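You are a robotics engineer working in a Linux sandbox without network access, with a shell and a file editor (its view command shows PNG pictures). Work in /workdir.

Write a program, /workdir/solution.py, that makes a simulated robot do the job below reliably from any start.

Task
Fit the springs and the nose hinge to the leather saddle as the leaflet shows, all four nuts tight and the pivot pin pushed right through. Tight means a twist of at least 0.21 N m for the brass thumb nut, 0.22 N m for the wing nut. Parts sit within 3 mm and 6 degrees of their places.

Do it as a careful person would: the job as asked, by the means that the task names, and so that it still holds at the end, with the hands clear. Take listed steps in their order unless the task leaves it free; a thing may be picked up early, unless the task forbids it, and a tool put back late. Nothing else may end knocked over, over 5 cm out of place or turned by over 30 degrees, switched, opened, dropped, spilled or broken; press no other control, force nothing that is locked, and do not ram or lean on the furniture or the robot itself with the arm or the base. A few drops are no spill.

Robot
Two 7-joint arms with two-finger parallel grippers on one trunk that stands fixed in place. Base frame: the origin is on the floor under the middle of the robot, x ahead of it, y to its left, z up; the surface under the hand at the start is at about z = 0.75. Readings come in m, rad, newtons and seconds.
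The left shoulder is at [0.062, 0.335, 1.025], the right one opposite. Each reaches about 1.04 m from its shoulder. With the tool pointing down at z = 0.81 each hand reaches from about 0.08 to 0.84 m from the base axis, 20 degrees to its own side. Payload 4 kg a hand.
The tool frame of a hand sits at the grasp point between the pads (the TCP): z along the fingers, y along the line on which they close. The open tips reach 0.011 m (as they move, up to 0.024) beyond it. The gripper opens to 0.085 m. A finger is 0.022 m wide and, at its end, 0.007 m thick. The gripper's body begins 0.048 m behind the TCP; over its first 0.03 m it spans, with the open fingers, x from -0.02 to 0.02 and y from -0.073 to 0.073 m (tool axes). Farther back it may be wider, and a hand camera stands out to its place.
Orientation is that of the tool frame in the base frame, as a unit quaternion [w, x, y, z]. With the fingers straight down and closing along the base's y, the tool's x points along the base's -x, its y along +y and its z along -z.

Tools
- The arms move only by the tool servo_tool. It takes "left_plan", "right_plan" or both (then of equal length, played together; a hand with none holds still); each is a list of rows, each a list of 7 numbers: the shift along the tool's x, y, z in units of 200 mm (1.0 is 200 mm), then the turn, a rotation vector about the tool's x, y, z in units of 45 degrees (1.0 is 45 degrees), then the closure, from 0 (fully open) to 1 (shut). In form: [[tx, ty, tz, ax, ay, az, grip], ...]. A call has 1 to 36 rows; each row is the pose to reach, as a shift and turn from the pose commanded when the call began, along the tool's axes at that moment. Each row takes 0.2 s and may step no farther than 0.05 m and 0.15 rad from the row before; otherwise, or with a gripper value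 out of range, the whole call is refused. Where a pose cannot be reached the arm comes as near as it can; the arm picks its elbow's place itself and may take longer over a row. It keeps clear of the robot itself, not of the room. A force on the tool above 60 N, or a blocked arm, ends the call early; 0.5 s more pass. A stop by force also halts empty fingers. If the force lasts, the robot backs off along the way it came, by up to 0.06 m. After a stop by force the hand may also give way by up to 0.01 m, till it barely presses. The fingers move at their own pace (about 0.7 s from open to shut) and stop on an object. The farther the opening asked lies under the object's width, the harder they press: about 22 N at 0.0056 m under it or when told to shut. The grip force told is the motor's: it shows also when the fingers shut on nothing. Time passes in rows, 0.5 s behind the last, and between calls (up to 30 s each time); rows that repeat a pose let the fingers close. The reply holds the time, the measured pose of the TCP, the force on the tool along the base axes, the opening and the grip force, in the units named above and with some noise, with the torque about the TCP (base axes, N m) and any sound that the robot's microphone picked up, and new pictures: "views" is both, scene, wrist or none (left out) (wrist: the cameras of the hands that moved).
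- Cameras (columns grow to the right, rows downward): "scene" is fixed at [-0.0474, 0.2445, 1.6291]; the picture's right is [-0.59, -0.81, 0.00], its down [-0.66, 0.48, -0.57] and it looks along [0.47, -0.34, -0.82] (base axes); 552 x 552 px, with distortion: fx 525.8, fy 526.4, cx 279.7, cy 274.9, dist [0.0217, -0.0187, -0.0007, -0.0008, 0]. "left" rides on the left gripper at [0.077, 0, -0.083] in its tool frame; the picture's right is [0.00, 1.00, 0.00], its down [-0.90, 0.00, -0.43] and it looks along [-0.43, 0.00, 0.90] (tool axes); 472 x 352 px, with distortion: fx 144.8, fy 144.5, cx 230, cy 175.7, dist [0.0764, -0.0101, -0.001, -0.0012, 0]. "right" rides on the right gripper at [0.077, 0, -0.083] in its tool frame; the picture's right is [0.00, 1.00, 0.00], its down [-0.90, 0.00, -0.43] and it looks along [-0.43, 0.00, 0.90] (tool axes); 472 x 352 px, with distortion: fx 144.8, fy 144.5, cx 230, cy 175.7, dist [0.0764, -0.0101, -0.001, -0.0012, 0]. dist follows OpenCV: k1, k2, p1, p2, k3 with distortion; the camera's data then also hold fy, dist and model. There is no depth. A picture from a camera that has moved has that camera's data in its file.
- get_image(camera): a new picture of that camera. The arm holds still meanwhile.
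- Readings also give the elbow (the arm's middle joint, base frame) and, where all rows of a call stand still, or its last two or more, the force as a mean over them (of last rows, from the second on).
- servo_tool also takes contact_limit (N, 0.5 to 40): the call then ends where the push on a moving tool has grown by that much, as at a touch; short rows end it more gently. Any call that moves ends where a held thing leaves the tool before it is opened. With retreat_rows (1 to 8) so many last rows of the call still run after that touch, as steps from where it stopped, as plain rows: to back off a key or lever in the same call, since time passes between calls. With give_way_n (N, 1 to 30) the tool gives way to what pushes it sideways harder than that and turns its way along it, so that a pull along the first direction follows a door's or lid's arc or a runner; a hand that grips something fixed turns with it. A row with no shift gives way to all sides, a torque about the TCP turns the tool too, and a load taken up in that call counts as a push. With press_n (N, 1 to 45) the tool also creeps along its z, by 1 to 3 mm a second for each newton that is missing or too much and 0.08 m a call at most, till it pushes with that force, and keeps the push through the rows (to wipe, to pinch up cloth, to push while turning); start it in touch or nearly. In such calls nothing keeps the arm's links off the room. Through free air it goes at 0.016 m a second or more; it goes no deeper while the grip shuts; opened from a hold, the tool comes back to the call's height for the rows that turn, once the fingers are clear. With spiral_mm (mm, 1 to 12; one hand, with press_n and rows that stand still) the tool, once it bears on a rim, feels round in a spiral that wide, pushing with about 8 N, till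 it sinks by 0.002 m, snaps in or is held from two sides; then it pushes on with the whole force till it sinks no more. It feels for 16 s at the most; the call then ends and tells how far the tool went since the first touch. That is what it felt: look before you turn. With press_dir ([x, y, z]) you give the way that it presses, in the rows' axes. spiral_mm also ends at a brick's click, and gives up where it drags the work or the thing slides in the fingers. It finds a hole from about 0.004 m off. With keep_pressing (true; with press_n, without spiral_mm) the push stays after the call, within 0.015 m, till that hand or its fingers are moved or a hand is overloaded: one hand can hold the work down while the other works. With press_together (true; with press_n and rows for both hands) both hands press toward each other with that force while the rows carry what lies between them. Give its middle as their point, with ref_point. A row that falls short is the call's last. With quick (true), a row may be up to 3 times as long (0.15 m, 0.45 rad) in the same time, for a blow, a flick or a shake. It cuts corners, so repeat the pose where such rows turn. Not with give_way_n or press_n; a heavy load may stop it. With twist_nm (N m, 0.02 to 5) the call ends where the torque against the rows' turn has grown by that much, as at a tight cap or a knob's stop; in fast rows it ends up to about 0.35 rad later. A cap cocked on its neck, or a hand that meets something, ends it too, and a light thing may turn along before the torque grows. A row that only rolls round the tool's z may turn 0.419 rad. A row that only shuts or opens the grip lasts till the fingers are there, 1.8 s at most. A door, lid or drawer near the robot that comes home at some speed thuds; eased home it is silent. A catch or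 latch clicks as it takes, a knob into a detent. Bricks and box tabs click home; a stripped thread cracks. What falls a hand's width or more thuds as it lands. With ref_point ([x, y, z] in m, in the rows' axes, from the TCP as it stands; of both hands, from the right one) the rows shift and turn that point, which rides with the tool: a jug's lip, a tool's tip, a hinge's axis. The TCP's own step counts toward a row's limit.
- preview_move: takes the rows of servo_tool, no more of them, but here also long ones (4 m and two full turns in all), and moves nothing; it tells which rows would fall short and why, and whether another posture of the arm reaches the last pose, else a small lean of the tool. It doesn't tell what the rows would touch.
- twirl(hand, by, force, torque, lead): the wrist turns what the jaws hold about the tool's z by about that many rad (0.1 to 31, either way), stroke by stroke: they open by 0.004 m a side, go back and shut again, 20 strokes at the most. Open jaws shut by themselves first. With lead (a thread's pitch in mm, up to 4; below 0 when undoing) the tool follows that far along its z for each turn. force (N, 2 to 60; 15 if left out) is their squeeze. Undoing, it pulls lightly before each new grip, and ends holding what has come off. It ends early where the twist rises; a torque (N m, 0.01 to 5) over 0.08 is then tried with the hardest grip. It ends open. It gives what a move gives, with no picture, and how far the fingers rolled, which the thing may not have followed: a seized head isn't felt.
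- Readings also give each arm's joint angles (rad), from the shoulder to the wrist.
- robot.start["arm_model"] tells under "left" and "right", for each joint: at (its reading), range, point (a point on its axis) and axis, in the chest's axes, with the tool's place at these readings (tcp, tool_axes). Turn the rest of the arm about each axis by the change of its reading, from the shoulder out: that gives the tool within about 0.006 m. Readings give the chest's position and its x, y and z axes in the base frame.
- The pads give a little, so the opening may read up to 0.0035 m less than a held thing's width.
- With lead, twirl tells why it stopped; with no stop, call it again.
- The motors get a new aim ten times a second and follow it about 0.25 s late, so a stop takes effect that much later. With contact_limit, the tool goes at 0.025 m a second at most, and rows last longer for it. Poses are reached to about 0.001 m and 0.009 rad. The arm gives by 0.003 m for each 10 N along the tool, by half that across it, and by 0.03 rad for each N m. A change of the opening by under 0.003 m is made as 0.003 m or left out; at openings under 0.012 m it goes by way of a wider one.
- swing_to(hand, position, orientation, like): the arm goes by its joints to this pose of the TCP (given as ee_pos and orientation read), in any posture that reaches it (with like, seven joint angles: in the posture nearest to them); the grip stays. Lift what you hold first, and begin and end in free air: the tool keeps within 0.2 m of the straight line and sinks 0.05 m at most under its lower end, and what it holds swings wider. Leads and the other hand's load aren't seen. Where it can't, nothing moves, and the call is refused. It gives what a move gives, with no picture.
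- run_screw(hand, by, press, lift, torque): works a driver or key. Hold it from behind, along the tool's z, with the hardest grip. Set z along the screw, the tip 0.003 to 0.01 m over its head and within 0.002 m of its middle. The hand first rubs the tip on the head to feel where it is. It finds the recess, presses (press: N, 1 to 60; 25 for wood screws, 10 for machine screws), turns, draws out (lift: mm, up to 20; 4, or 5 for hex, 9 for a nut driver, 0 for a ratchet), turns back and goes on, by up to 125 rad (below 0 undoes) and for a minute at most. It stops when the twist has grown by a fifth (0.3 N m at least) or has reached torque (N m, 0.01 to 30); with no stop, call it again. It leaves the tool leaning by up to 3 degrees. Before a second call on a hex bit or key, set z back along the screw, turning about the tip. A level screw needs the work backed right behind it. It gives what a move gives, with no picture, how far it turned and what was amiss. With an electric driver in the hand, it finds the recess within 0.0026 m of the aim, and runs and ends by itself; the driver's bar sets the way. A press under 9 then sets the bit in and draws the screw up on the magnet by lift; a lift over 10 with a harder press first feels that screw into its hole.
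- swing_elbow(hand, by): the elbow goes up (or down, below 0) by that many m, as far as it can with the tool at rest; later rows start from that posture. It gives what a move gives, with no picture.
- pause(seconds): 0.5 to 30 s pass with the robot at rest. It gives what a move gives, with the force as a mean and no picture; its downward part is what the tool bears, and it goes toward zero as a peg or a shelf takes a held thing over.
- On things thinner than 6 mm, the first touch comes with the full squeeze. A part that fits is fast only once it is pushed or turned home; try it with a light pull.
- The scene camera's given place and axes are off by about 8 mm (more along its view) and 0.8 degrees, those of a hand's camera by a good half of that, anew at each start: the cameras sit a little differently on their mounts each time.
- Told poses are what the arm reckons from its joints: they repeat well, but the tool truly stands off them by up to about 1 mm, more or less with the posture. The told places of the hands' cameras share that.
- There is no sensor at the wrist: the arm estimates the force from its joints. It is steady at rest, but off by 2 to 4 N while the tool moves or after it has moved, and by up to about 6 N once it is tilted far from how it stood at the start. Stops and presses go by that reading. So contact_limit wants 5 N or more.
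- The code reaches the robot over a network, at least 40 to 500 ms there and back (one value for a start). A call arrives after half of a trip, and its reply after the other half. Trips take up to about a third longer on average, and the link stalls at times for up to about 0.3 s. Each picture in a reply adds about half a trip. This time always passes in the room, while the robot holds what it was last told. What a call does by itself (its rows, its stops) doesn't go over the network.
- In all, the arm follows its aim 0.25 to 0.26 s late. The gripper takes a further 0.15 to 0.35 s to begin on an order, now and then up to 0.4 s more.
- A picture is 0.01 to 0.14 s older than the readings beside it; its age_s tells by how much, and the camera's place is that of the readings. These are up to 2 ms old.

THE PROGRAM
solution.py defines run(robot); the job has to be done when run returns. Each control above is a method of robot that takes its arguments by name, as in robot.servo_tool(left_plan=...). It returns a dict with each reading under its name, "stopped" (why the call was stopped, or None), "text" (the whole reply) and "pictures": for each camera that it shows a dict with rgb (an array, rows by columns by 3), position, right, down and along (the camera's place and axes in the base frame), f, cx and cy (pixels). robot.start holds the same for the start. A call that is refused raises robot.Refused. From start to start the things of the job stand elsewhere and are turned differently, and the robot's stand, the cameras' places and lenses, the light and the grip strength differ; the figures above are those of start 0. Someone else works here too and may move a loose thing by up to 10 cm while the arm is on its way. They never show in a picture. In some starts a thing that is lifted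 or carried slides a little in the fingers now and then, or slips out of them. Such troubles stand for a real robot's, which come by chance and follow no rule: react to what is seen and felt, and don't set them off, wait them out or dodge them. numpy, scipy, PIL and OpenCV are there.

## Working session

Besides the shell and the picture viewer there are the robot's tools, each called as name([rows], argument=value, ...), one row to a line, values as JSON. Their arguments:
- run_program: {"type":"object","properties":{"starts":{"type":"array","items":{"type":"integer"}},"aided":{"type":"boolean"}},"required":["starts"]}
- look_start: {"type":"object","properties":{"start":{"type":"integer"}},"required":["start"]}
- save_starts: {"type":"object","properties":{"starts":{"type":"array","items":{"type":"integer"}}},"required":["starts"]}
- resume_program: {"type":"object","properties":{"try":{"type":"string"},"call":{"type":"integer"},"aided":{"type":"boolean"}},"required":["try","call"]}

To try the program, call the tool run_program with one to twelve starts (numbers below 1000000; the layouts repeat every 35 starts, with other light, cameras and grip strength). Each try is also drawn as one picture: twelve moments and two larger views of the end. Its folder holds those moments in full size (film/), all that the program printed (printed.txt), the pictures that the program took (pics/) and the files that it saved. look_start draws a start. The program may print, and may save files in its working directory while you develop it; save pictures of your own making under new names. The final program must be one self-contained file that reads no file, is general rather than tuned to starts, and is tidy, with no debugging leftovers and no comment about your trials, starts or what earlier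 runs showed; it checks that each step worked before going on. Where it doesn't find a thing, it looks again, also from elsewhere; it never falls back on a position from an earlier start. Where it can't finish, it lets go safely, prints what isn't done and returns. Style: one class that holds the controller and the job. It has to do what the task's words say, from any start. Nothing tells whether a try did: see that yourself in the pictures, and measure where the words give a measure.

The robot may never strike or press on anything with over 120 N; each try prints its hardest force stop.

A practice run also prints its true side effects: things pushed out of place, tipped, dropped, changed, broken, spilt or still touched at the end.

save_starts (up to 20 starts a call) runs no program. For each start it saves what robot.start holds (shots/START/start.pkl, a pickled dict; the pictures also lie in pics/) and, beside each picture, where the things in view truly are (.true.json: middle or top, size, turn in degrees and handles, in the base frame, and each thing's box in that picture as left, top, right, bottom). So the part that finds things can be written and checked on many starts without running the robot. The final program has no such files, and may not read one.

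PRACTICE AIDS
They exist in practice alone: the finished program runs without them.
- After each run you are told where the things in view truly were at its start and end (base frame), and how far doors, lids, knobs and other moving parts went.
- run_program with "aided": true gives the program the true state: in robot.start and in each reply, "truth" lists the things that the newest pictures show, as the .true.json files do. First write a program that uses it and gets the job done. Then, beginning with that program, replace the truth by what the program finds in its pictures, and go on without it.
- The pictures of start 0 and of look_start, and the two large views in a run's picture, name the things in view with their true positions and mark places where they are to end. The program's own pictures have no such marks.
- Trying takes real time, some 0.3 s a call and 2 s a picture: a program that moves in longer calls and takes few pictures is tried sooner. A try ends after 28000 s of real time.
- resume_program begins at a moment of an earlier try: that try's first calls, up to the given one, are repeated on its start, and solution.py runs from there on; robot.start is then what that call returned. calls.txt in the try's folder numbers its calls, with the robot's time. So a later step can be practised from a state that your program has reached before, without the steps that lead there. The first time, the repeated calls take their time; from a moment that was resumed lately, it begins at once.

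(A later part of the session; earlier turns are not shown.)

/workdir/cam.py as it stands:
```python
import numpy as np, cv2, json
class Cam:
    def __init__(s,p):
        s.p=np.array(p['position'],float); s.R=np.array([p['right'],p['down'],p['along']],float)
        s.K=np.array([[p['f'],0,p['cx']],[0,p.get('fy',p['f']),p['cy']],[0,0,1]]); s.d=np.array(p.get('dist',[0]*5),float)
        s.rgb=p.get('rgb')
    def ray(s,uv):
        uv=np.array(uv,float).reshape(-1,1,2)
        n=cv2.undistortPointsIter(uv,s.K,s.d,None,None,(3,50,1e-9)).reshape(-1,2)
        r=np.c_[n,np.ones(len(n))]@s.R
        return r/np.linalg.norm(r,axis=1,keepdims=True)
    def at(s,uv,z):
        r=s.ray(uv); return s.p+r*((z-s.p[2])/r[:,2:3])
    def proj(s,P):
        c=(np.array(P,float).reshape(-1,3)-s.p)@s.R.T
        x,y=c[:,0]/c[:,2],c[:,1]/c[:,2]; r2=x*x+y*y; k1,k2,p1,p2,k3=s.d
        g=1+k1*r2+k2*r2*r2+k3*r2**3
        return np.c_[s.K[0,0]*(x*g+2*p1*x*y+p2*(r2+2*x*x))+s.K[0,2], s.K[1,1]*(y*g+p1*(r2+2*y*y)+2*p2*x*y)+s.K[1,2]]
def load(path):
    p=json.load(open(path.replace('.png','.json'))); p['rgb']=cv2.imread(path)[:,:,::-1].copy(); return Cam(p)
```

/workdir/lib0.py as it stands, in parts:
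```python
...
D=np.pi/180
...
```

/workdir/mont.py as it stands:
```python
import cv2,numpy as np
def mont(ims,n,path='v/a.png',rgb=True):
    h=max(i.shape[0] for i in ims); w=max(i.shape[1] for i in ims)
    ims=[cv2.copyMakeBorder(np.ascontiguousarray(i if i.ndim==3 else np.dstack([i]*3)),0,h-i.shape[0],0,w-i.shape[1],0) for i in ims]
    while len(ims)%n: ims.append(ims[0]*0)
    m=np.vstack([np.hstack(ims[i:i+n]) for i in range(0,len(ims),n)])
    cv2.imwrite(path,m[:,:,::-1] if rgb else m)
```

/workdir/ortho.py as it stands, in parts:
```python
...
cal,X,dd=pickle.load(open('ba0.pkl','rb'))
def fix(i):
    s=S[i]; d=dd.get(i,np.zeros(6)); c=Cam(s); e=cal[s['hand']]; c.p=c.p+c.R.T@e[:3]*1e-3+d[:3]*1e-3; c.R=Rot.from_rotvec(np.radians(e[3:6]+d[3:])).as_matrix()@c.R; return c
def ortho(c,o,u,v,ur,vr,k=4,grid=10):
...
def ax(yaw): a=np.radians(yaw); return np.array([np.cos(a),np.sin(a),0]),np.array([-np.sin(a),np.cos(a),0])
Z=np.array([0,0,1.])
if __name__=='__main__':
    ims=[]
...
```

View /workdir/v/a.png

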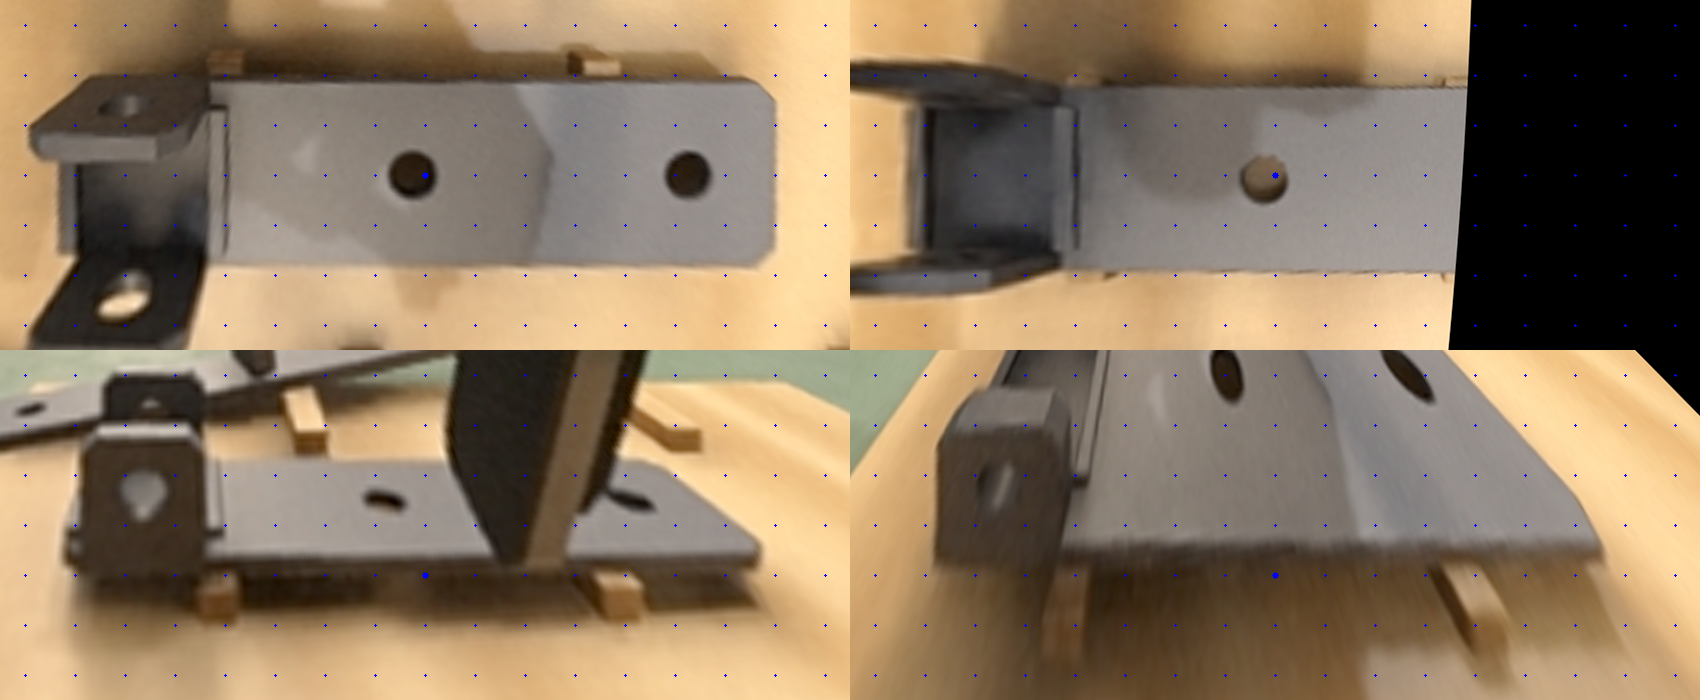

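View /workdir/v/b.png

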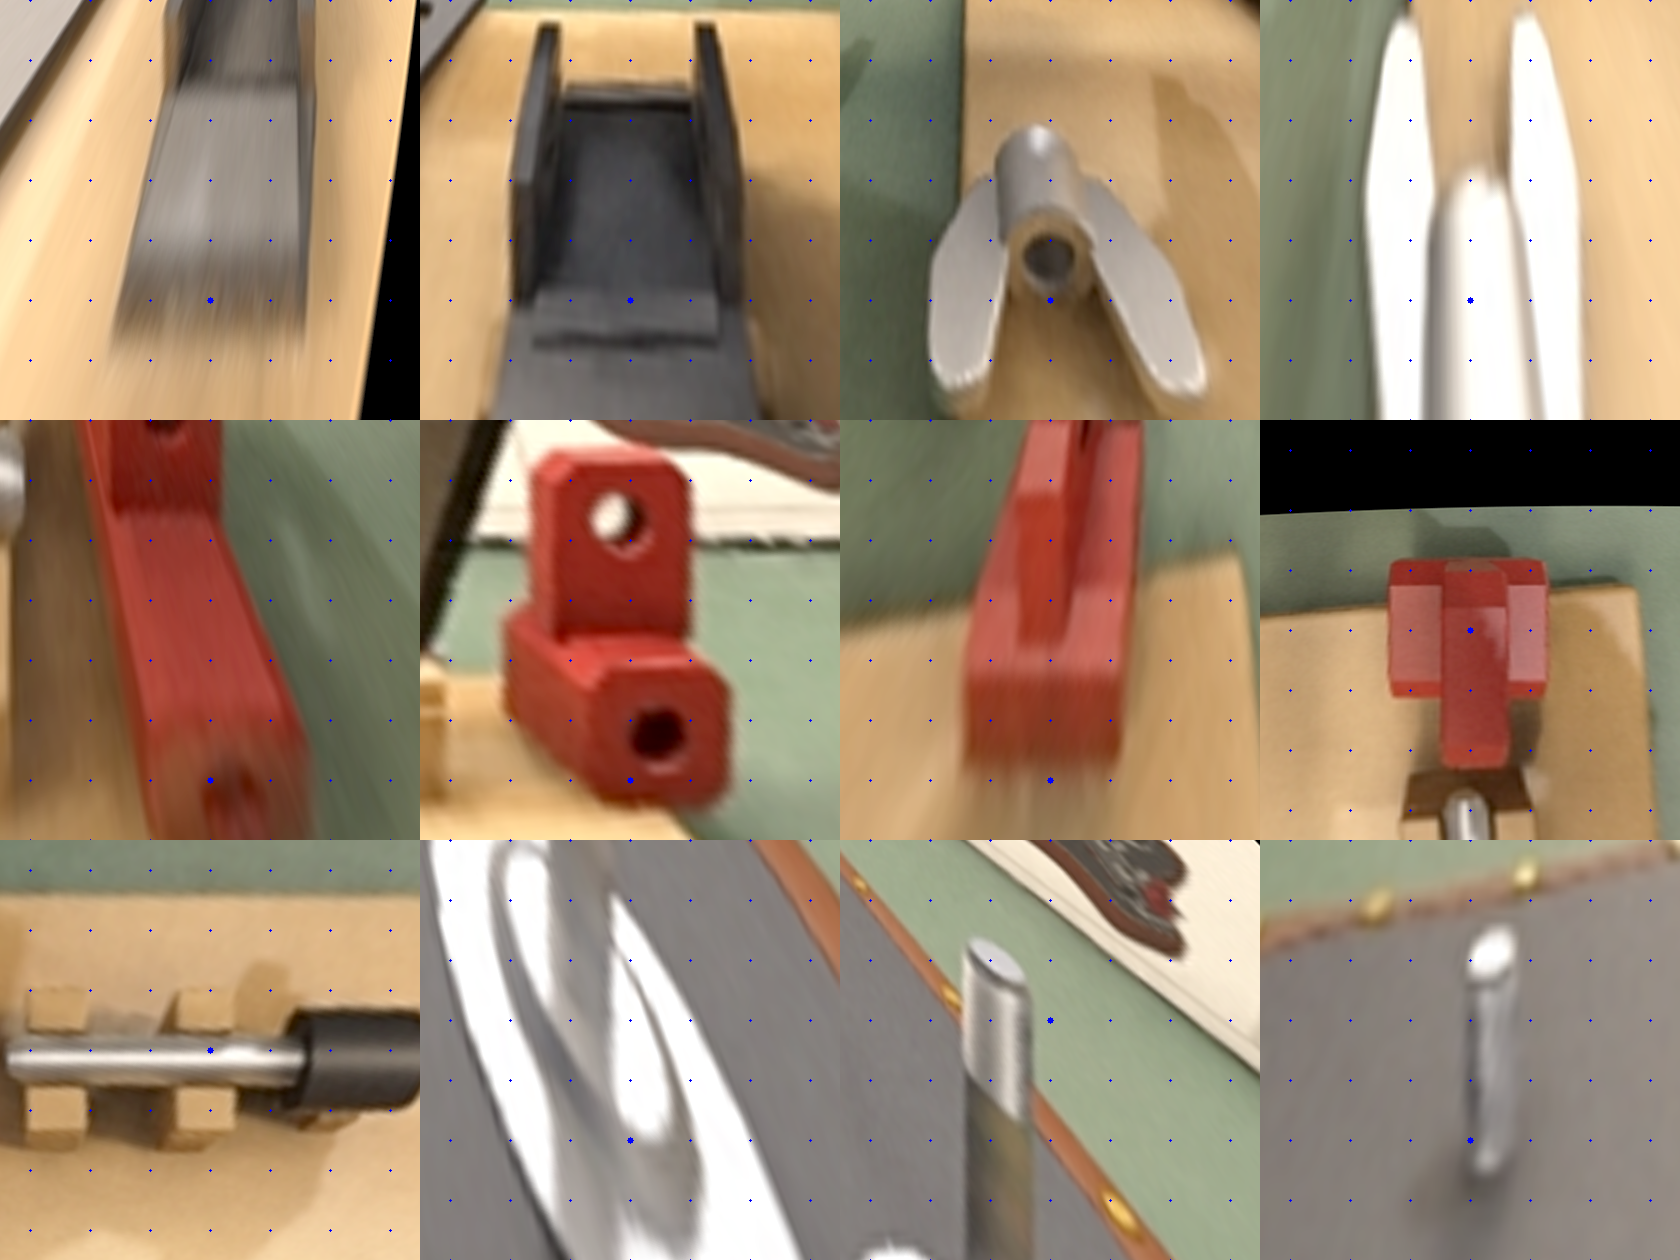

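```bash
cd /workdir
python3 - <<'E'
from ortho import *
from scipy.optimize import least_squares
np.set_printoptions(suppress=True,linewidth=200,precision=2)
ims=[]
u,v=ax(-86); o=np.array([0.433,-0.376,0.766]); w=-v*np.cos(.25)-Z*np.sin(.25)
for i in (10,11,12,13): ims.append(ortho(fix(i),o,u,w,(-30,30),(-22,22),7,5))
ims.append(ortho(fix(34),[0.511,0.128,0.771],*ax(0),(-30,30),(-22,22),7,5))
ims.append(ortho(fix(34),[0.507,0.197,0.775],*ax(0),(-30,30),(-22,22),7,5))
ims.append(ortho(fix(33),[0.44,0.12,0.773],*ax(0),(-30,30),(-22,22),7,5))
ims.append(ortho(fix(30),[0.299,0.14,0.764],*ax(0),(-30,30),(-22,22),7,5))
def side(i,p,k=7,r=((-30,30),(-17,27))):
    c=fix(i); d=np.array(p)-c.p; u=np.cross(d,Z); u/=np.linalg.norm(u); print(i,np.degrees(np.arcsin(-d[2]/np.linalg.norm(d))),np.linalg.norm(d)); return ortho(c,p,u,Z,*r,k,5)
ims+=[side(33,[0.299,0.14,0.75]),side(33,[0.575,0.197,0.76]),side(30,[0.44,0.12,0.767]),side(32,[0.565,0.114,0.76],3.5,((-60,60),(-10,78)))]
mont(ims,4)
# saddle symmetry
R=X[X[:,2]<0.8]; print(np.linalg.lstsq(np.c_[R[:,:2]-R[:,:2].mean(0),np.ones(len(R))],R[:,2],rcond=None)[0]*1e3)
mont([ortho(fix(6),[0.556,-0.168,0.795],*ax(0),(-240,100),(-150,150),3.5,50)],1,'v/b.png')
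E
```

```text
33 29.620396908485628 0.1850400858673158
33 23.890074123166478 0.20113505118270503
30 20.064422401950807 0.17445295113931586
32 49.551245144116905 0.15905207928809204
[  1.77  -1.3  796.29]
```

View /workdir/v/a.png

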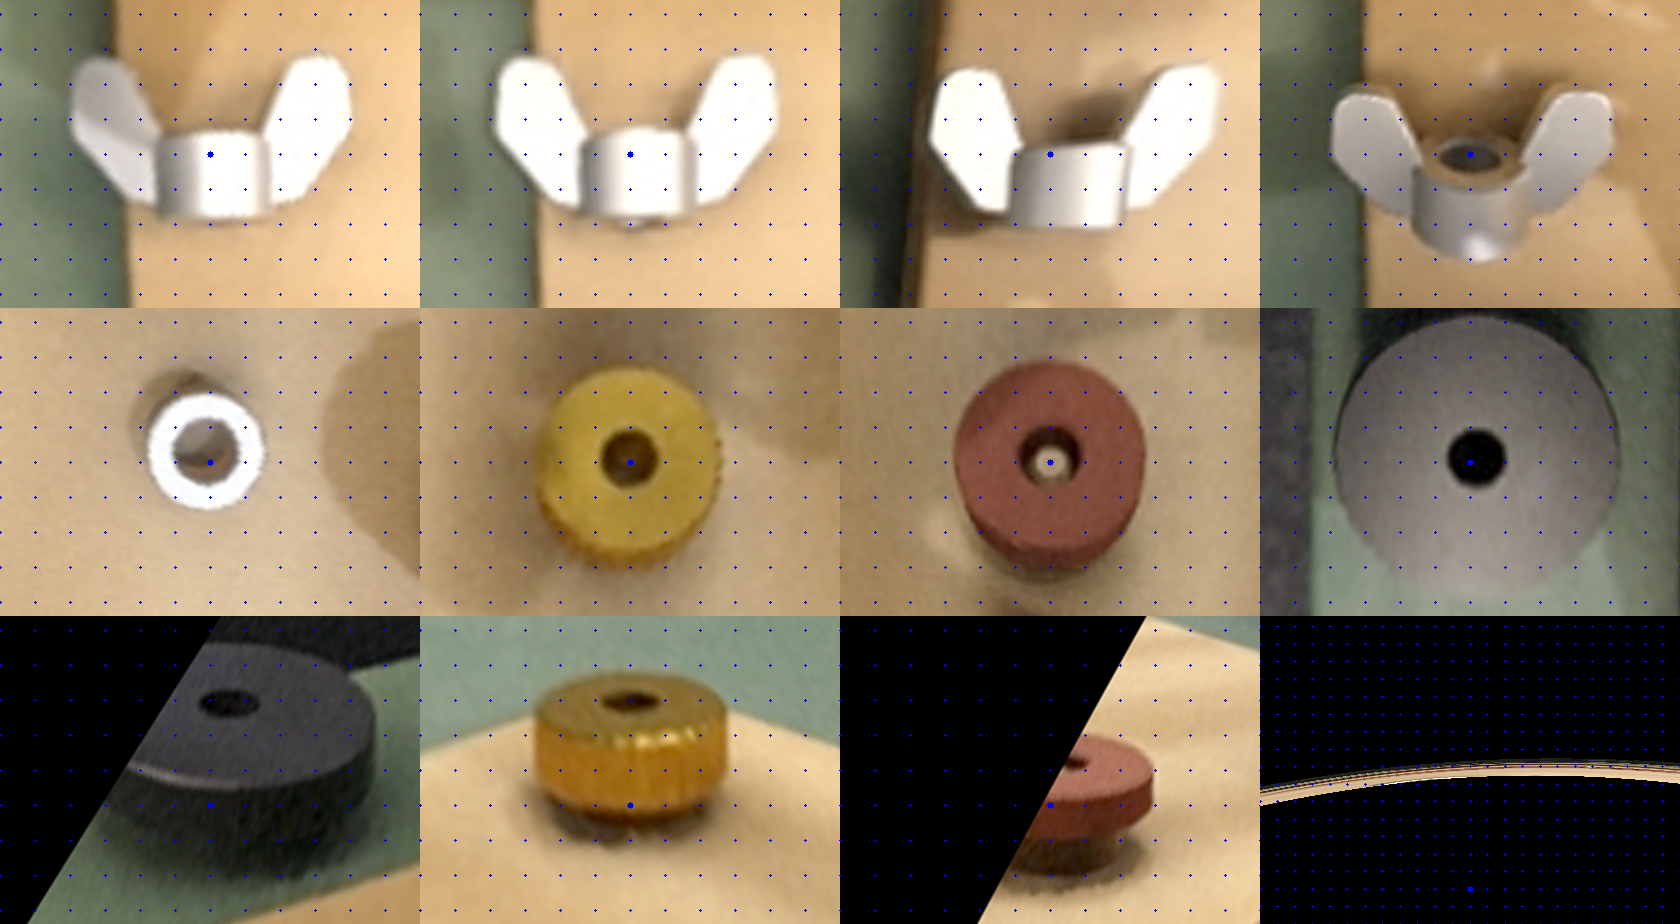

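View /workdir/v/b.png

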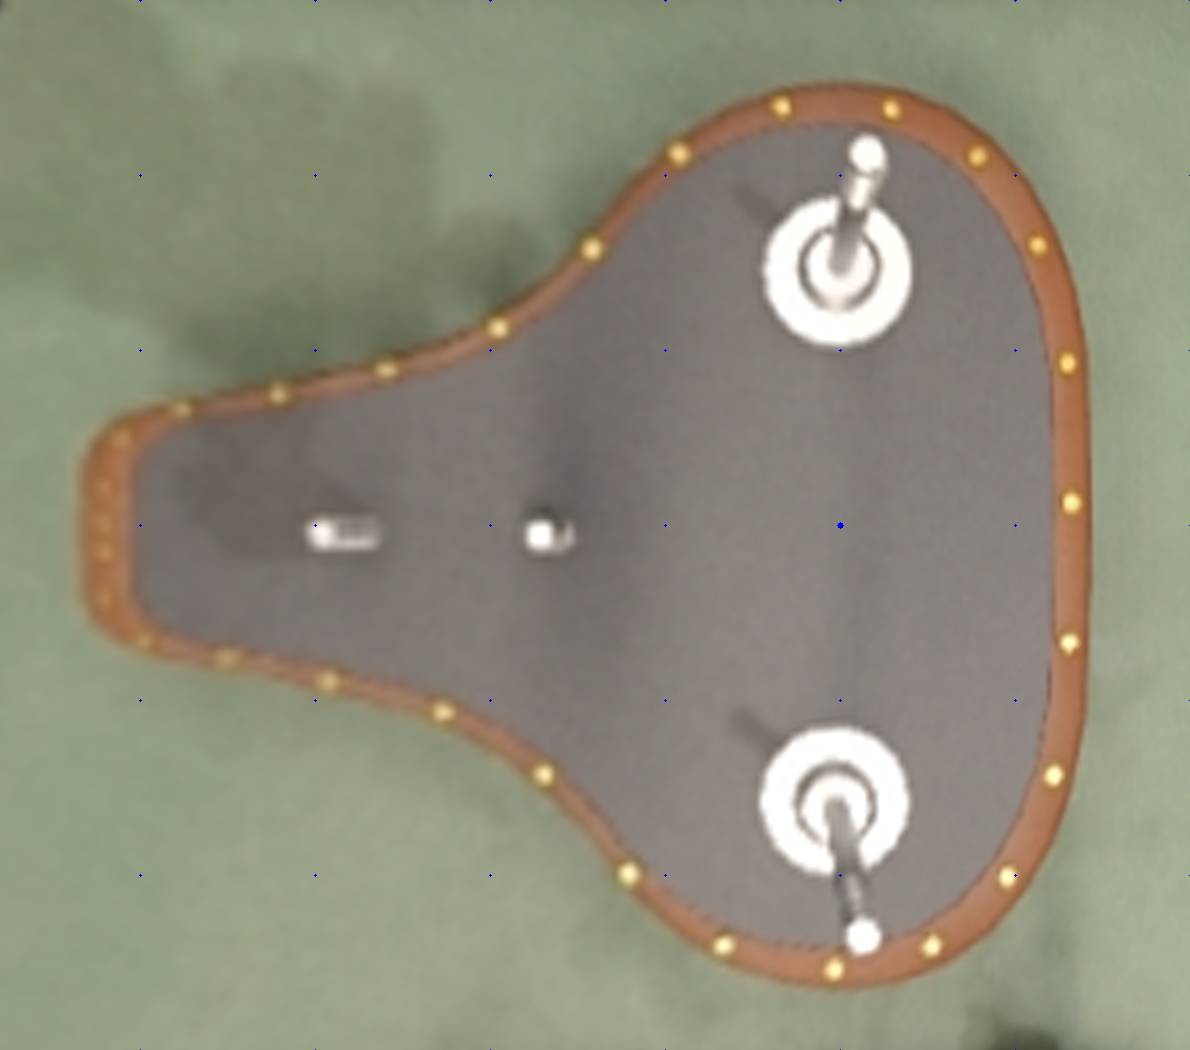

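```bash
cd /workdir && mkdir -p src && cat > src/a_geom.py <<'E'
"""Fits the nose hinge and the springs to a leather saddle, in the order of its leaflet.

Parts are found by fitting solid models of them to the pictures of the hand cameras.
Poses are 4 x 4 matrices in metres; drawings of parts are in millimetres, angles in degrees.
"""
import itertools
from types import SimpleNamespace as Record

import cv2
import numpy as np
from scipy.optimize import least_squares
from scipy.spatial import ConvexHull, cKDTree
from scipy.spatial.transform import Rotation

MM = 1e-3
X, Y, Z = np.eye(3)


# ---------------------------------------------------------------- poses

def shift(*offset):
    pose = np.eye(4)
    pose[:3, 3] = np.ravel(offset)
    return pose


def turn(axis, degrees):
    pose = np.eye(4)
    pose[:3, :3] = cv2.Rodrigues(np.asarray(axis, float) * np.radians(degrees))[0]
    return pose


def nudge(step):
    """The pose of a small step: three shifts in mm and a rotation vector in degrees."""
    return shift(np.asarray(step[:3]) * MM) @ turn(step[3:], 1)


def step_between(a, b):
    """The step for which a @ nudge(step) is b."""
    change = inverse(a) @ b
    return np.r_[change[:3, 3] / MM, Rotation.from_matrix(change[:3, :3]).as_rotvec(degrees=True)]


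def inverse(pose):
    back = np.eye(4)
    back[:3, :3] = pose[:3, :3].T
    back[:3, 3] = -pose[:3, 3] @ pose[:3, :3]
    return back


def apply(pose, points):
    return np.asarray(points) @ pose[:3, :3].T + pose[:3, 3]


def unit(vectors):
    return vectors / np.maximum(np.linalg.norm(vectors, axis=-1, keepdims=True), 1e-12)


def heading(vector):
    return np.degrees(np.arctan2(vector[1], vector[0]))


def angle_between(a, b):
    return np.degrees(np.arccos(np.clip(a @ b, -1, 1)))


def wrap(degrees):
    return (degrees + 180) % 360 - 180


# ---------------------------------------------------------------- solid models

def prism(outline, low, high, axis=2):
    """Corners of a convex outline drawn out along an axis."""
    return np.vstack([np.insert(np.array(outline, float), axis, level, axis=1) for level in (low, high)])


def rod(radius, low, high, axis=2, at=(0, 0)):
    angles = np.linspace(0, 2 * np.pi, 32, endpoint=False)
    return prism(radius * np.c_[np.cos(angles), np.sin(angles)] + at, low, high, axis)


def plate(a0, a1, b0, b1, low_chamfer=0, high_chamfer=0):
    """Outline of a rectangle with chamfers at the corners of its sides b0 and b1."""
    c, d = low_chamfer, high_chamfer
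    return [(a0, b0 + c), (a0 + c, b0), (a1 - c, b0), (a1, b0 + c),
            (a1, b1 - d), (a1 - d, b1), (a0 + d, b1), (a0, b1 - d)]


def solid(pieces, holes=(), spacing=2.0):
    """A body made of convex pieces; holes are (centre, outward normal, radius) of round openings."""
    hulls = [ConvexHull(np.unique(piece, axis=0)) for piece in pieces]
    planes = [np.unique(hull.equations.round(6), axis=0) for hull in hulls]
    samples = []
    for hull in hulls:
        others = [faces for faces, other in zip(planes, hulls) if other is not hull]
        for i, neighbours in enumerate(hull.neighbors):
            for k, j in enumerate(neighbours):
                near, far = hull.equations[i, :3], hull.equations[j, :3]
                if j < i or near @ far > 0.9999:
                    continue
                a, b = hull.points[np.delete(hull.simplices[i], k)]
                count = max(1, round(np.linalg.norm(b - a) / spacing))
                for point in a + np.outer((np.arange(count) + 0.5) / count, b - a):
                    if all((faces[:, :3] @ point + faces[:, 3]).max() > 0.05 for faces in others):
                        samples.append((point, (b - a) / count, near, far))
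    outer = len(samples)
    for centre, normal, radius in holes:
        side = np.roll(normal, 1)
        for degrees in range(0, 360, 18):
            spoke = apply(turn(normal, degrees), side)
            samples.append((centre + radius * spoke, np.cross(normal, spoke) * radius * np.pi / 10, normal, normal))
    points, runs, near, far = np.array(samples, float).transpose(1, 0, 2)
    rim = np.arange(len(points)) >= outer
    return Record(pieces=[hull.points[hull.vertices] * MM for hull in hulls],
                  planes=[faces * [1, 1, 1, MM] for faces in planes],
                  points=points * MM, runs=runs * MM, near=near, far=far, rim=rim,
                  sharp=rim | ((near * far).sum(1) < 0.6))


def hidden_by(body, points, eye):
    """Which points (in the body's frame) the body hides from the eye."""
    rays = eye - points
    starts = points + 0.4 * MM * unit(rays)
    hidden = np.zeros(len(points), bool)
    for faces in body.planes:
        height = starts @ faces[:, :3].T + faces[:, 3] + 0.03 * MM
        rate = rays @ faces[:, :3].T
        crossing = -height / np.where(rate == 0, 1e-12, rate)
        enters = np.where(rate < 0, crossing, 0).max(1)
        leaves = np.where(rate >= 0, crossing, 1).min(1)
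        hidden |= np.maximum(enters, 0) < leaves
    return hidden


def visible_edges(body, eye):
    """Indices of the edge samples seen from the eye, and which of them lie on the outline."""
    rays = eye - body.points
    near, far = (rays * body.near).sum(1) > 0, (rays * body.far).sum(1) > 0
    index = np.flatnonzero((near != far) | (near & body.sharp))
    index = index[~hidden_by(body, body.points[index], eye)]
    return index, (near != far)[index]


# ---------------------------------------------------------------- cameras

def project(view, points):
    """Pixels of points in the base frame; those far outside the field of view land far outside the picture."""
    local = (np.asarray(points) - view.pose[:3, 3]) @ view.pose[:3, :3]
    depth = np.maximum(local[..., 2], 1e-4)
    x, y = np.clip(local[..., 0] / depth, -4, 4), np.clip(local[..., 1] / depth, -4, 4)
    r2 = np.minimum(x * x + y * y, 4.5)
    k1, k2, p1, p2, k3 = view.distortion
    gain = 1 + r2 * (k1 + r2 * (k2 + r2 * k3))
    u = x * gain + 2 * p1 * x * y + p2 * (r2 + 2 * x * x)
    v = y * gain + 2 * p2 * x * y + p1 * (r2 + 2 * y * y)
    return np.stack([u, v], -1) * view.lens.diagonal()[:2] + view.lens[:2, 2]


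def sight_lines(view, pixels):
    flat = cv2.undistortPointsIter(np.asarray(pixels, float).reshape(-1, 1, 2), view.lens, view.distortion,
                                   None, None, (cv2.TERM_CRITERIA_COUNT, 20, 0)).reshape(-1, 2)
    return unit(np.c_[flat, np.ones(len(flat))] @ view.pose[:3, :3].T)


def at_height(view, pixels, z):
    rays, eye = sight_lines(view, pixels), view.pose[:3, 3]
    return eye + rays * (z - eye[2]) / np.minimum(rays[:, 2:], -1e-3)


def in_picture(view, pixels, margin=3):
    return ((pixels > margin) & (pixels < np.array(view.rgb.shape[1::-1]) - 1 - margin)).all(-1)


def sample(image, pixels, method=cv2.INTER_LINEAR):
    """The image's values at a two-dimensional array of pixels."""
    return cv2.remap(image, pixels.astype(np.float32), None, method, borderMode=cv2.BORDER_REPLICATE)


E
cat > shapefit.py <<'E'
import pickle,sys
exec(open('src/a_geom.py').read())
from mont import mont
np.set_printoptions(suppress=True,linewidth=200,precision=2)
import ortho
def V(i):
    c=ortho.fix(i); T=np.eye(4); T[:3,:3]=Rotation.from_matrix(c.R.T).as_matrix(); T[:3,3]=c.p
    return Record(pose=T,lens=c.K,distortion=c.d,rgb=c.rgb,smooth=cv2.GaussianBlur(c.rgb.astype(np.float32),(0,0),0.5))
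def edges(view,px,n,reach):
    s=np.arange(-reach-0.5,reach+0.51,0.25)
    t=n[:,::-1]*[1,-1]
    prof=sum(sample(view.smooth,px[:,None]+n[:,None]*s[:,None]+a*t[:,None],cv2.INTER_CUBIC) for a in(-.6,0,.6))/3
    g=np.linalg.norm(prof[:,4:]-prof[:,:-4],axis=2); s=s[2:-2]
    peak=(g[:,1:-1]>=g[:,:-2])&(g[:,1:-1]>g[:,2:])
    sc=np.sqrt(g[:,1:-1])*peak*np.exp(-.5*(s[1:-1]/(0.6*reach))**2)
    k=sc.argmax(1); r=np.arange(len(k)); a,b,c=g[r,k],g[r,k+1],g[r,k+2]
    off=s[k+1]+0.125*(a-c)/np.minimum(a-2*b+c,-1e-6)*peak[r,k]
    return off,np.clip((b-4)/20,0,1)*peak[r,k]
def fitshape(make,p0,free,T,views,posew,reaches=(3,2.5,2,1.5,1.5,1.25,1.25,1.25),viewsig=0.4):
    names=list(free); p=dict(p0); dv=np.zeros((len(views),3)); x=np.zeros(6)
    for reach in reaches:
        body=make(**p); tree=cKDTree(np.c_[body.points,body.near*.01+body.far*.01])
        dP=[]
        for nme in names:
            b2=make(**{**p,nme:p[nme]+0.02}); j=cKDTree(np.c_[b2.points,b2.near*.01+b2.far*.01]).query(tree.data)[1]
            d=(b2.points[j]-body.points); tt=unit(body.runs); d-=tt*(d*tt).sum(1,keepdims=True); d/=0.02; d[np.linalg.norm(d,axis=1)>3e-3]=0; dP.append(d)
        dP=np.array(dP).reshape(len(names),len(body.points),3); obs=[]
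        for v,d in zip(views,dv):
            Tv=shift(d*MM)@T@nudge(x); idx,_=visible_edges(body,apply(inverse(Tv),v.pose[:3,3]))
            px=project(v,apply(Tv,body.points[idx])); t=project(v,apply(Tv,body.points[idx]+body.runs[idx]*.1))-px
            ok=in_picture(v,px)&(px[:,1]<200); idx,px,t=idx[ok],px[ok],t[ok]
            if not len(idx): obs.append(None); continue
            n=unit(t)[:,::-1]*[1,-1]; off,w=edges(v,px,n,reach); obs.append((idx,px+n*off[:,None],n,w*np.minimum(1,np.linalg.norm(t,axis=1)*5)))
        def res(y):
            P=body.points+np.tensordot(y[6:6+len(names)],dP,1); D=y[6+len(names):].reshape(-1,3); r=[]
            for v,d,o in zip(views,D,obs):
                if o: r.append(((project(v,apply(shift(d*MM)@T@nudge(y[:6]),P[o[0]]))-o[1])*o[2]).sum(1)*o[3]/(0.2*reach))
            r=np.concatenate(r); r=np.sign(r)*np.sqrt(np.log1p(r*r))
            return np.r_[r,y[:6]/posew,(y[6:6+len(names)]+[p[k]-p0[k] for k in names])/1.0,3*D.ravel()/viewsig]
        y=least_squares(res,np.r_[x,np.zeros(len(names)),dv.ravel()],max_nfev=8).x
        x=y[:6]; dv=y[6+len(names):].reshape(-1,3)
        for k,d in zip(names,y[6:]): p[k]+=d
    T2=T@nudge(x); print({k:round(float(p[k]),2) for k in names},'pos',T2[:3,3]*1e3,'step',x)
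    return make(**p),T2,dv
def draw(v,body,T,size=330):
    idx,_=visible_edges(body,apply(inverse(T),v.pose[:3,3])); px=project(v,apply(T,body.points[idx])); px=px[in_picture(v,px,0)]
    if not len(px): return np.zeros((size,size,3),np.uint8)
    c=(px.min(0)+px.max(0))/2; k=size/(np.ptp(px,axis=0).max()+14); M=np.array([[k,0,size/2-k*c[0]],[0,k,size/2-k*c[1]]])
    im=cv2.warpAffine(v.rgb,M,(size,size),flags=cv2.INTER_CUBIC); im=(255*(im/255.)**.8).astype(np.uint8)
    for q in px*k+M[:,2]: cv2.circle(im,tuple(np.round(q*8).astype(int)),8,(0,120,255),-1,cv2.LINE_AA,3)
    return im
def hinge(x0=-70,x1=72.5,w=18,t=4,r=4.6,h1=55,e0=-66,e1=-42,eh=28,ei=14.5,eo=19,hz=16,hx=-54,hr=4.6,r0=-66.6,r1=-41.2,r2=-38,rh=7):
    return solid([prism(plate(x0,x1,-w,w,4,4),0,t),prism(plate(e0,e1,0,eh,0,3),ei,eo,1),prism(plate(e0,e1,0,eh,0,3),-eo,-ei,1),prism(plate(x0,r0,-14,14),1,rh),prism(plate(r1,r2,-14,14),1,rh)],
      [((0,0,t),Z,r),((h1,0,t),Z,r)]+[((hx,s*y,hz),s*d*Y,hr) for s in(1,-1) for y,d in((eo,1),(ei,-1))])
def bar(l=94,w=14,t=4,h=76,r=4.8,lt=3,lw=14,lh=32,hz=20,hr=4.6):
    return solid([prism(plate(-l,l,-w,w,4,4),0,t),prism(plate(-lw,lw,1,lh,0,3),-lt,lt,0)],[((s*h,0,t),Z,r) for s in(1,-1)]+[((s*lt,0,hz),s*X,hr) for s in(1,-1)])
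def block(l=13.5,w=12,h=24,c=3,t=4.5,tw=12,th=54,tc=4,z1=12,z2=43,r=4.6,r2=4.5):
    return solid([prism(plate(-w,w,0,h,c,c),-l,l,0),prism(plate(-tw,tw,h-3,th,0,tc),-t,t,0)],[((s*l,0,z1),s*X,r) for s in(1,-1)]+[((s*t,0,z2),s*X,r2) for s in(1,-1)])
def pin(r=4,l=50,R=8,L=18): return solid([rod(r,-l,1,0),rod(R,0,L,0)])
def wing(r=8,h=12,t=1.5,a=20,z0=1.5,x1=11,z1=2,z2=13,z3=19,x4=17.5,z4=23,x5=13,z5=22,z6=11):
    o=np.array([(6,z0),(x1,z1),(a,z2),(a,z3),(x4,z4),(x5,z5),(6,z6)])
    return solid([rod(r,0,h),prism(o,-t,t,1),prism(o*[-1,1],-t,t,1)],[((0,0,h),Z,4),((0,0,0),-Z,4)])
def ring(R,h,r): return solid([rod(R,0,h)],[((0,0,h),Z,r)])
def hat(R,h,r,b,bh): return solid([rod(R,bh,h),rod(b,0,bh+1)],[((0,0,h),Z,r)])
def studs(y=76,R=21,z0=46,z1=48,b=11.5,z2=54,r=4,top=152,n1=-78,n2=-133,ny1=0,ny2=0,nt=80):
    return solid([q for s in(1,-1) for q in(rod(R,z0,z1,2,(0,s*y)),rod(b,z0,z2,2,(0,s*y)),rod(r,z0,top,2,(0,s*y)))]+[rod(r,z0,nt,2,(n1,ny1)),rod(r,z0,nt,2,(n2,ny2))])
import inspect
def dflt(f): return {k:v.default for k,v in inspect.signature(f).parameters.items()}
if __name__=='__main__':
    ims=[]; flat=np.array([5,5,.02,.02,.02,5])
    def go(f,T,ids,w=flat,p=None,fixed=(),show=2,**kw):
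        p=p or dflt(f); vs=[V(i) for i in ids]; print(f.__name__,end=' '); b,T,dv=fitshape(f,p,[k for k in p if k not in fixed],T,vs,w,**kw)
        for v,d in list(zip(vs,dv))[:show]: ims.append(draw(v,b,shift(d*MM)@T))
        return T
    Ts=go(studs,shift(.555,-.171,.75)@turn(Z,-.2),(3,9,0,1,2,4,5,6,7,8,26,27,28,29),viewsig=0.05,reaches=(5,4,3,3,2,2,1.5,1.25,1.25))
    R=ortho.X[ortho.X[:,2]<.8]; R=apply(inverse(Ts),R)*1e3; print(R[np.argsort(np.arctan2(R[:,1],R[:,0]+40))].round(1).tolist()); pickle.dump(Ts,open('Ts.pkl','wb'))
    go(hinge,shift(.4905,-.4772,.768)@turn(Z,4),(15,14,16,17,12,20,13))
    T=go(bar,shift(.473,-.56,.783)@turn(Z,-11)@turn(Y,5)@shift(0,0,-.016),(20,19,18,21,15),np.full(6,5.),reaches=(6,5,4,3,3,2,1.5,1.25,1.25))
    go(block,shift(.622,-.35,.76)@turn(Z,-1),(14,22,23,24,25))
    go(pin,shift(.623,-.413,.78)@turn(Z,-86)@shift(.016,0,0),(22,24,23,25),np.array([5,5,5,.02,.02,5]),show=1)
    T=go(wing,shift(.433,-.376,.766)@turn(Z,-86)@turn(X,105)@shift(0,0,-.009),(13,12,10,11),np.full(6,5.)); print(T)
    go(ring,shift(.511,.128,.76),(33,34,35,41,36,37),p=dict(R=8,h=11,r=4.6),show=1)
    go(ring,shift(.44,.12,.767),(32,33,31,41,36),p=dict(R=13,h=6,r=4.6),show=1)
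    go(hat,shift(.507,.197,.76),(33,34,35,41,36,37),p=dict(R=13,h=15,r=4,b=9,bh=4),show=1)
    go(hat,shift(.299,.14,.75),(32,30,31,33),p=dict(R=20,h=14,r=4.6,b=11.5,bh=7),show=1)
    mont(ims,5)
E
time python3 shapefit.py
```

```text
studs {'y': 74.96, 'R': 20.72, 'z0': 47.71, 'z1': 47.9, 'b': 11.93, 'z2': 53.15, 'r': 3.66, 'top': 154.78, 'n1': -78.04, 'n2': -133.86, 'ny1': -0.14, 'ny2': -0.19, 'nt': 76.37} pos [ 554.61 -171.1   750.  ] step [-0.39 -0.11 -0.   -0.06 -0.05 -0.21]
[[-207.9, -20.0, 46.0], [-197.0, -31.3, 46.4], [-173.3, -36.8, 46.1], [-144.1, -42.6, 46.4], [-112.0, -51.2, 46.3], [-82.8, -68.5, 46.6], [28.2, -116.4, 46.5], [49.5, -96.6, 46.5], [62.5, -67.4, 46.4], [66.6, -29.8, 46.5], [67.1, 10.0, 46.3], [65.5, 49.7, 46.5], [57.1, 83.2, 46.3], [39.7, 108.1, 46.4], [15.0, 121.4, 46.5], [-16.1, 121.9, 46.4], [-45.4, 108.5, 46.4], [-70.0, 81.2, 46.4], [-96.8, 58.4, 46.4], [-128.3, 46.3, 46.3], [-159.0, 39.1, 46.1], [-186.8, 34.6, 46.1], [-204.0, 26.2, 46.4]]
hinge {'x0': -70.25, 'x1': 73.48, 'w': 18.71, 't': 4.12, 'r': 4.83, 'h1': 55.66, 'e0': -66.34, 'e1': -40.87, 'eh': 28.07, 'ei': 14.56, 'eo': 18.63, 'hz': 16.47, 'hx': -53.59, 'hr': 4.64, 'r0': -66.64, 'r1': -40.44, 'r2': -37.56, 'rh': 7.07} pos [ 490.28 -477.44  767.98] step [-0.23 -0.23 -0.02  0.02 -0.   -0.17]
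bar {'l': 92.73, 'w': 13.92, 't': 1.0, 'h': 78.28, 'r': 4.21, 'lt': 3.78, 'lw': 13.71, 'lh': 30.48, 'hz': 19.84, 'hr': 3.95} pos [ 472.15 -560.37  768.04] step [ 0.54 -0.53  1.03  1.03 -6.33 -0.41]
block {'l': 13.13, 'w': 11.85, 'h': 23.74, 'c': 3.77, 't': 3.69, 'tw': 11.69, 'th': 53.74, 'tc': 3.94, 'z1': 12.03, 'z2': 42.89, 'r': 4.36, 'r2': 4.2} pos [ 620.86 -350.85  759.99] step [-1.13 -0.87 -0.01  0.   -0.02  0.02]
pin {'r': 3.83, 'l': 47.74, 'R': 8.3, 'L': 18.99} pos [ 623.05 -427.7   778.84] step [-1.33 -0.98 -1.16  0.    0.   -0.22]
wing {'r': 7.46, 'h': 13.31, 't': -0.04, 'a': 19.03, 'z0': 1.83, 'x1': 12.11, 'z1': 3.22, 'z2': 11.61, 'z3': 17.52, 'x4': 16.96, 'z4': 21.58, 'x5': 11.75, 'z5': 21.06, 'z6': 10.15} pos [ 442.71 -375.76  769.7 ] step [  0.44   1.06  -1.33 -12.08  -0.05   1.07]
[[ 0.07 -0.05 -1.    0.44]
 [-1.    0.01 -0.07 -0.38]
 [ 0.02  1.   -0.05  0.77]
 [ 0.    0.    0.    1.  ]]
ring {'R': 8.29, 'h': 10.76, 'r': 4.75} pos [511.4  129.04 759.99] step [ 0.4   1.04 -0.01  0.    0.    0.13]
ring {'R': 13.91, 'h': 5.69, 'r': 4.58} pos [440.17 120.74 767.  ] step [0.17 0.74 0.   0.   0.   0.51]
hat {'R': 13.0, 'h': 15.35, 'r': 4.09, 'b': 8.51, 'bh': 5.15} pos [507.67 197.18 760.  ] step [ 0.67  0.18  0.    0.    0.   -3.16]
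hat {'R': 20.09, 'h': 14.76, 'r': 4.2, 'b': 11.16, 'bh': 7.09} pos [299.7  140.93 750.  ] step [0.7  0.93 0.   0.   0.   4.34]
real	0m41.832s
user	1m1.789s
sys	0m0.228s
```

View /workdir/v/a.png

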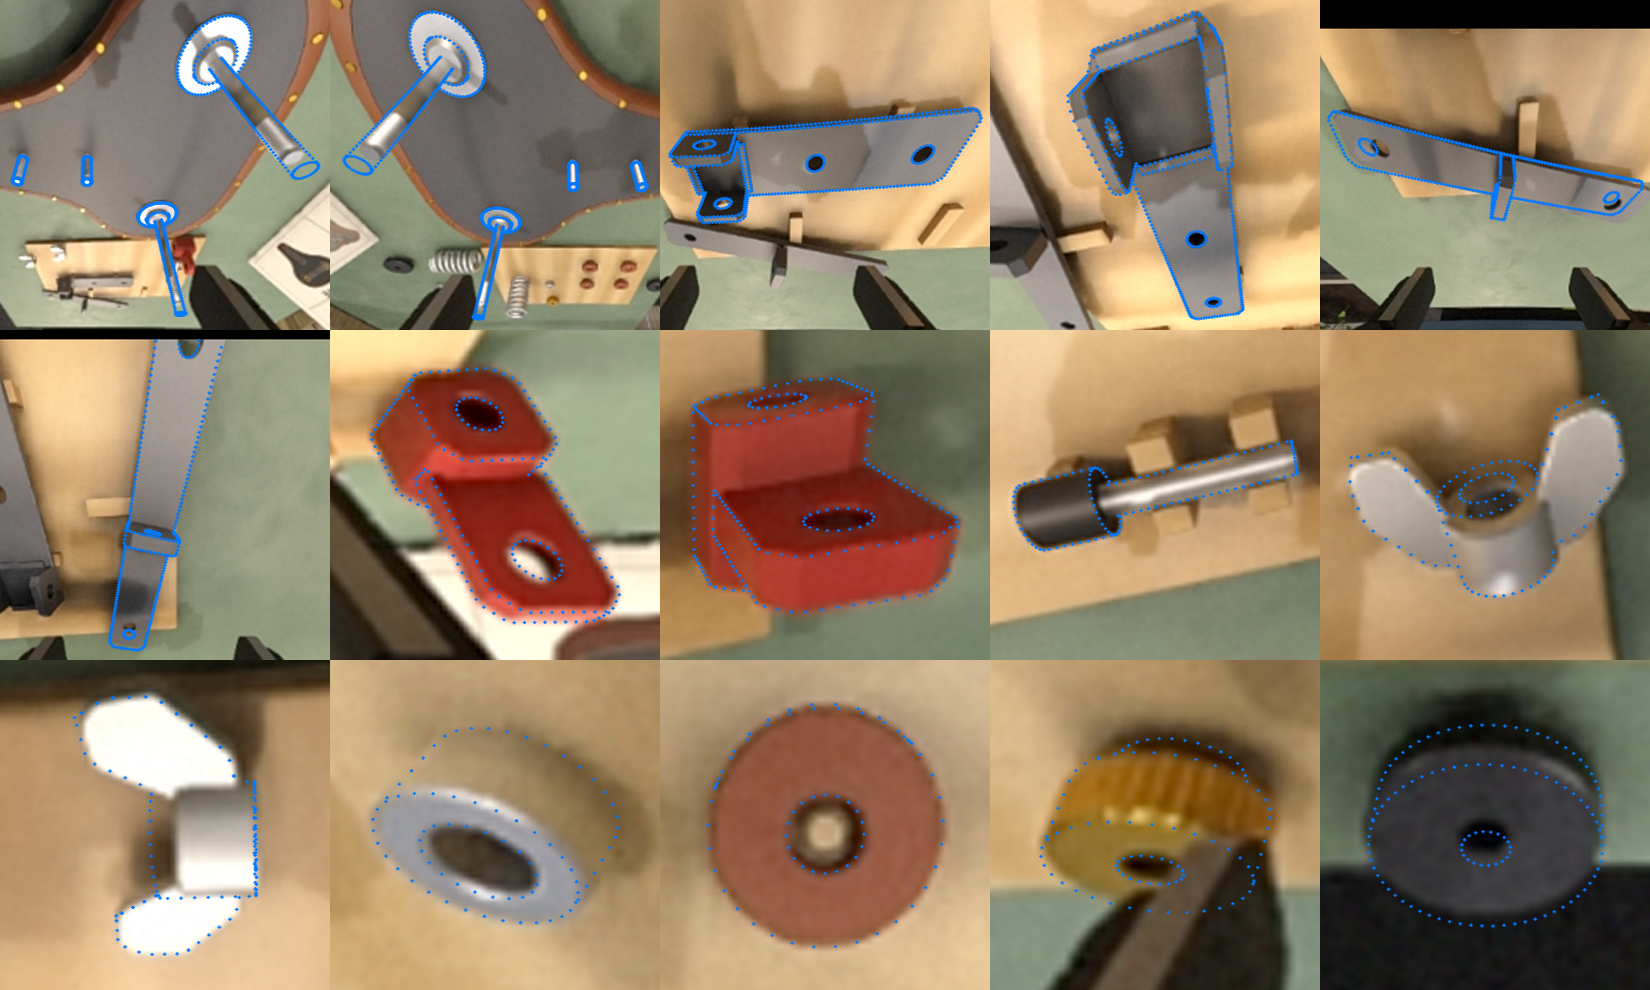

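```bash
cd /workdir
python3 -c "
import cv2
from mont import *
ims=[cv2.imread(f'shots/{i}/pics/000_{h}.png')[20:235,90:390] for i in range(0,35) for h in (('left','right')[i%2],)]
mont(ims,6,rgb=False)
"
```

```text
(no output)
```

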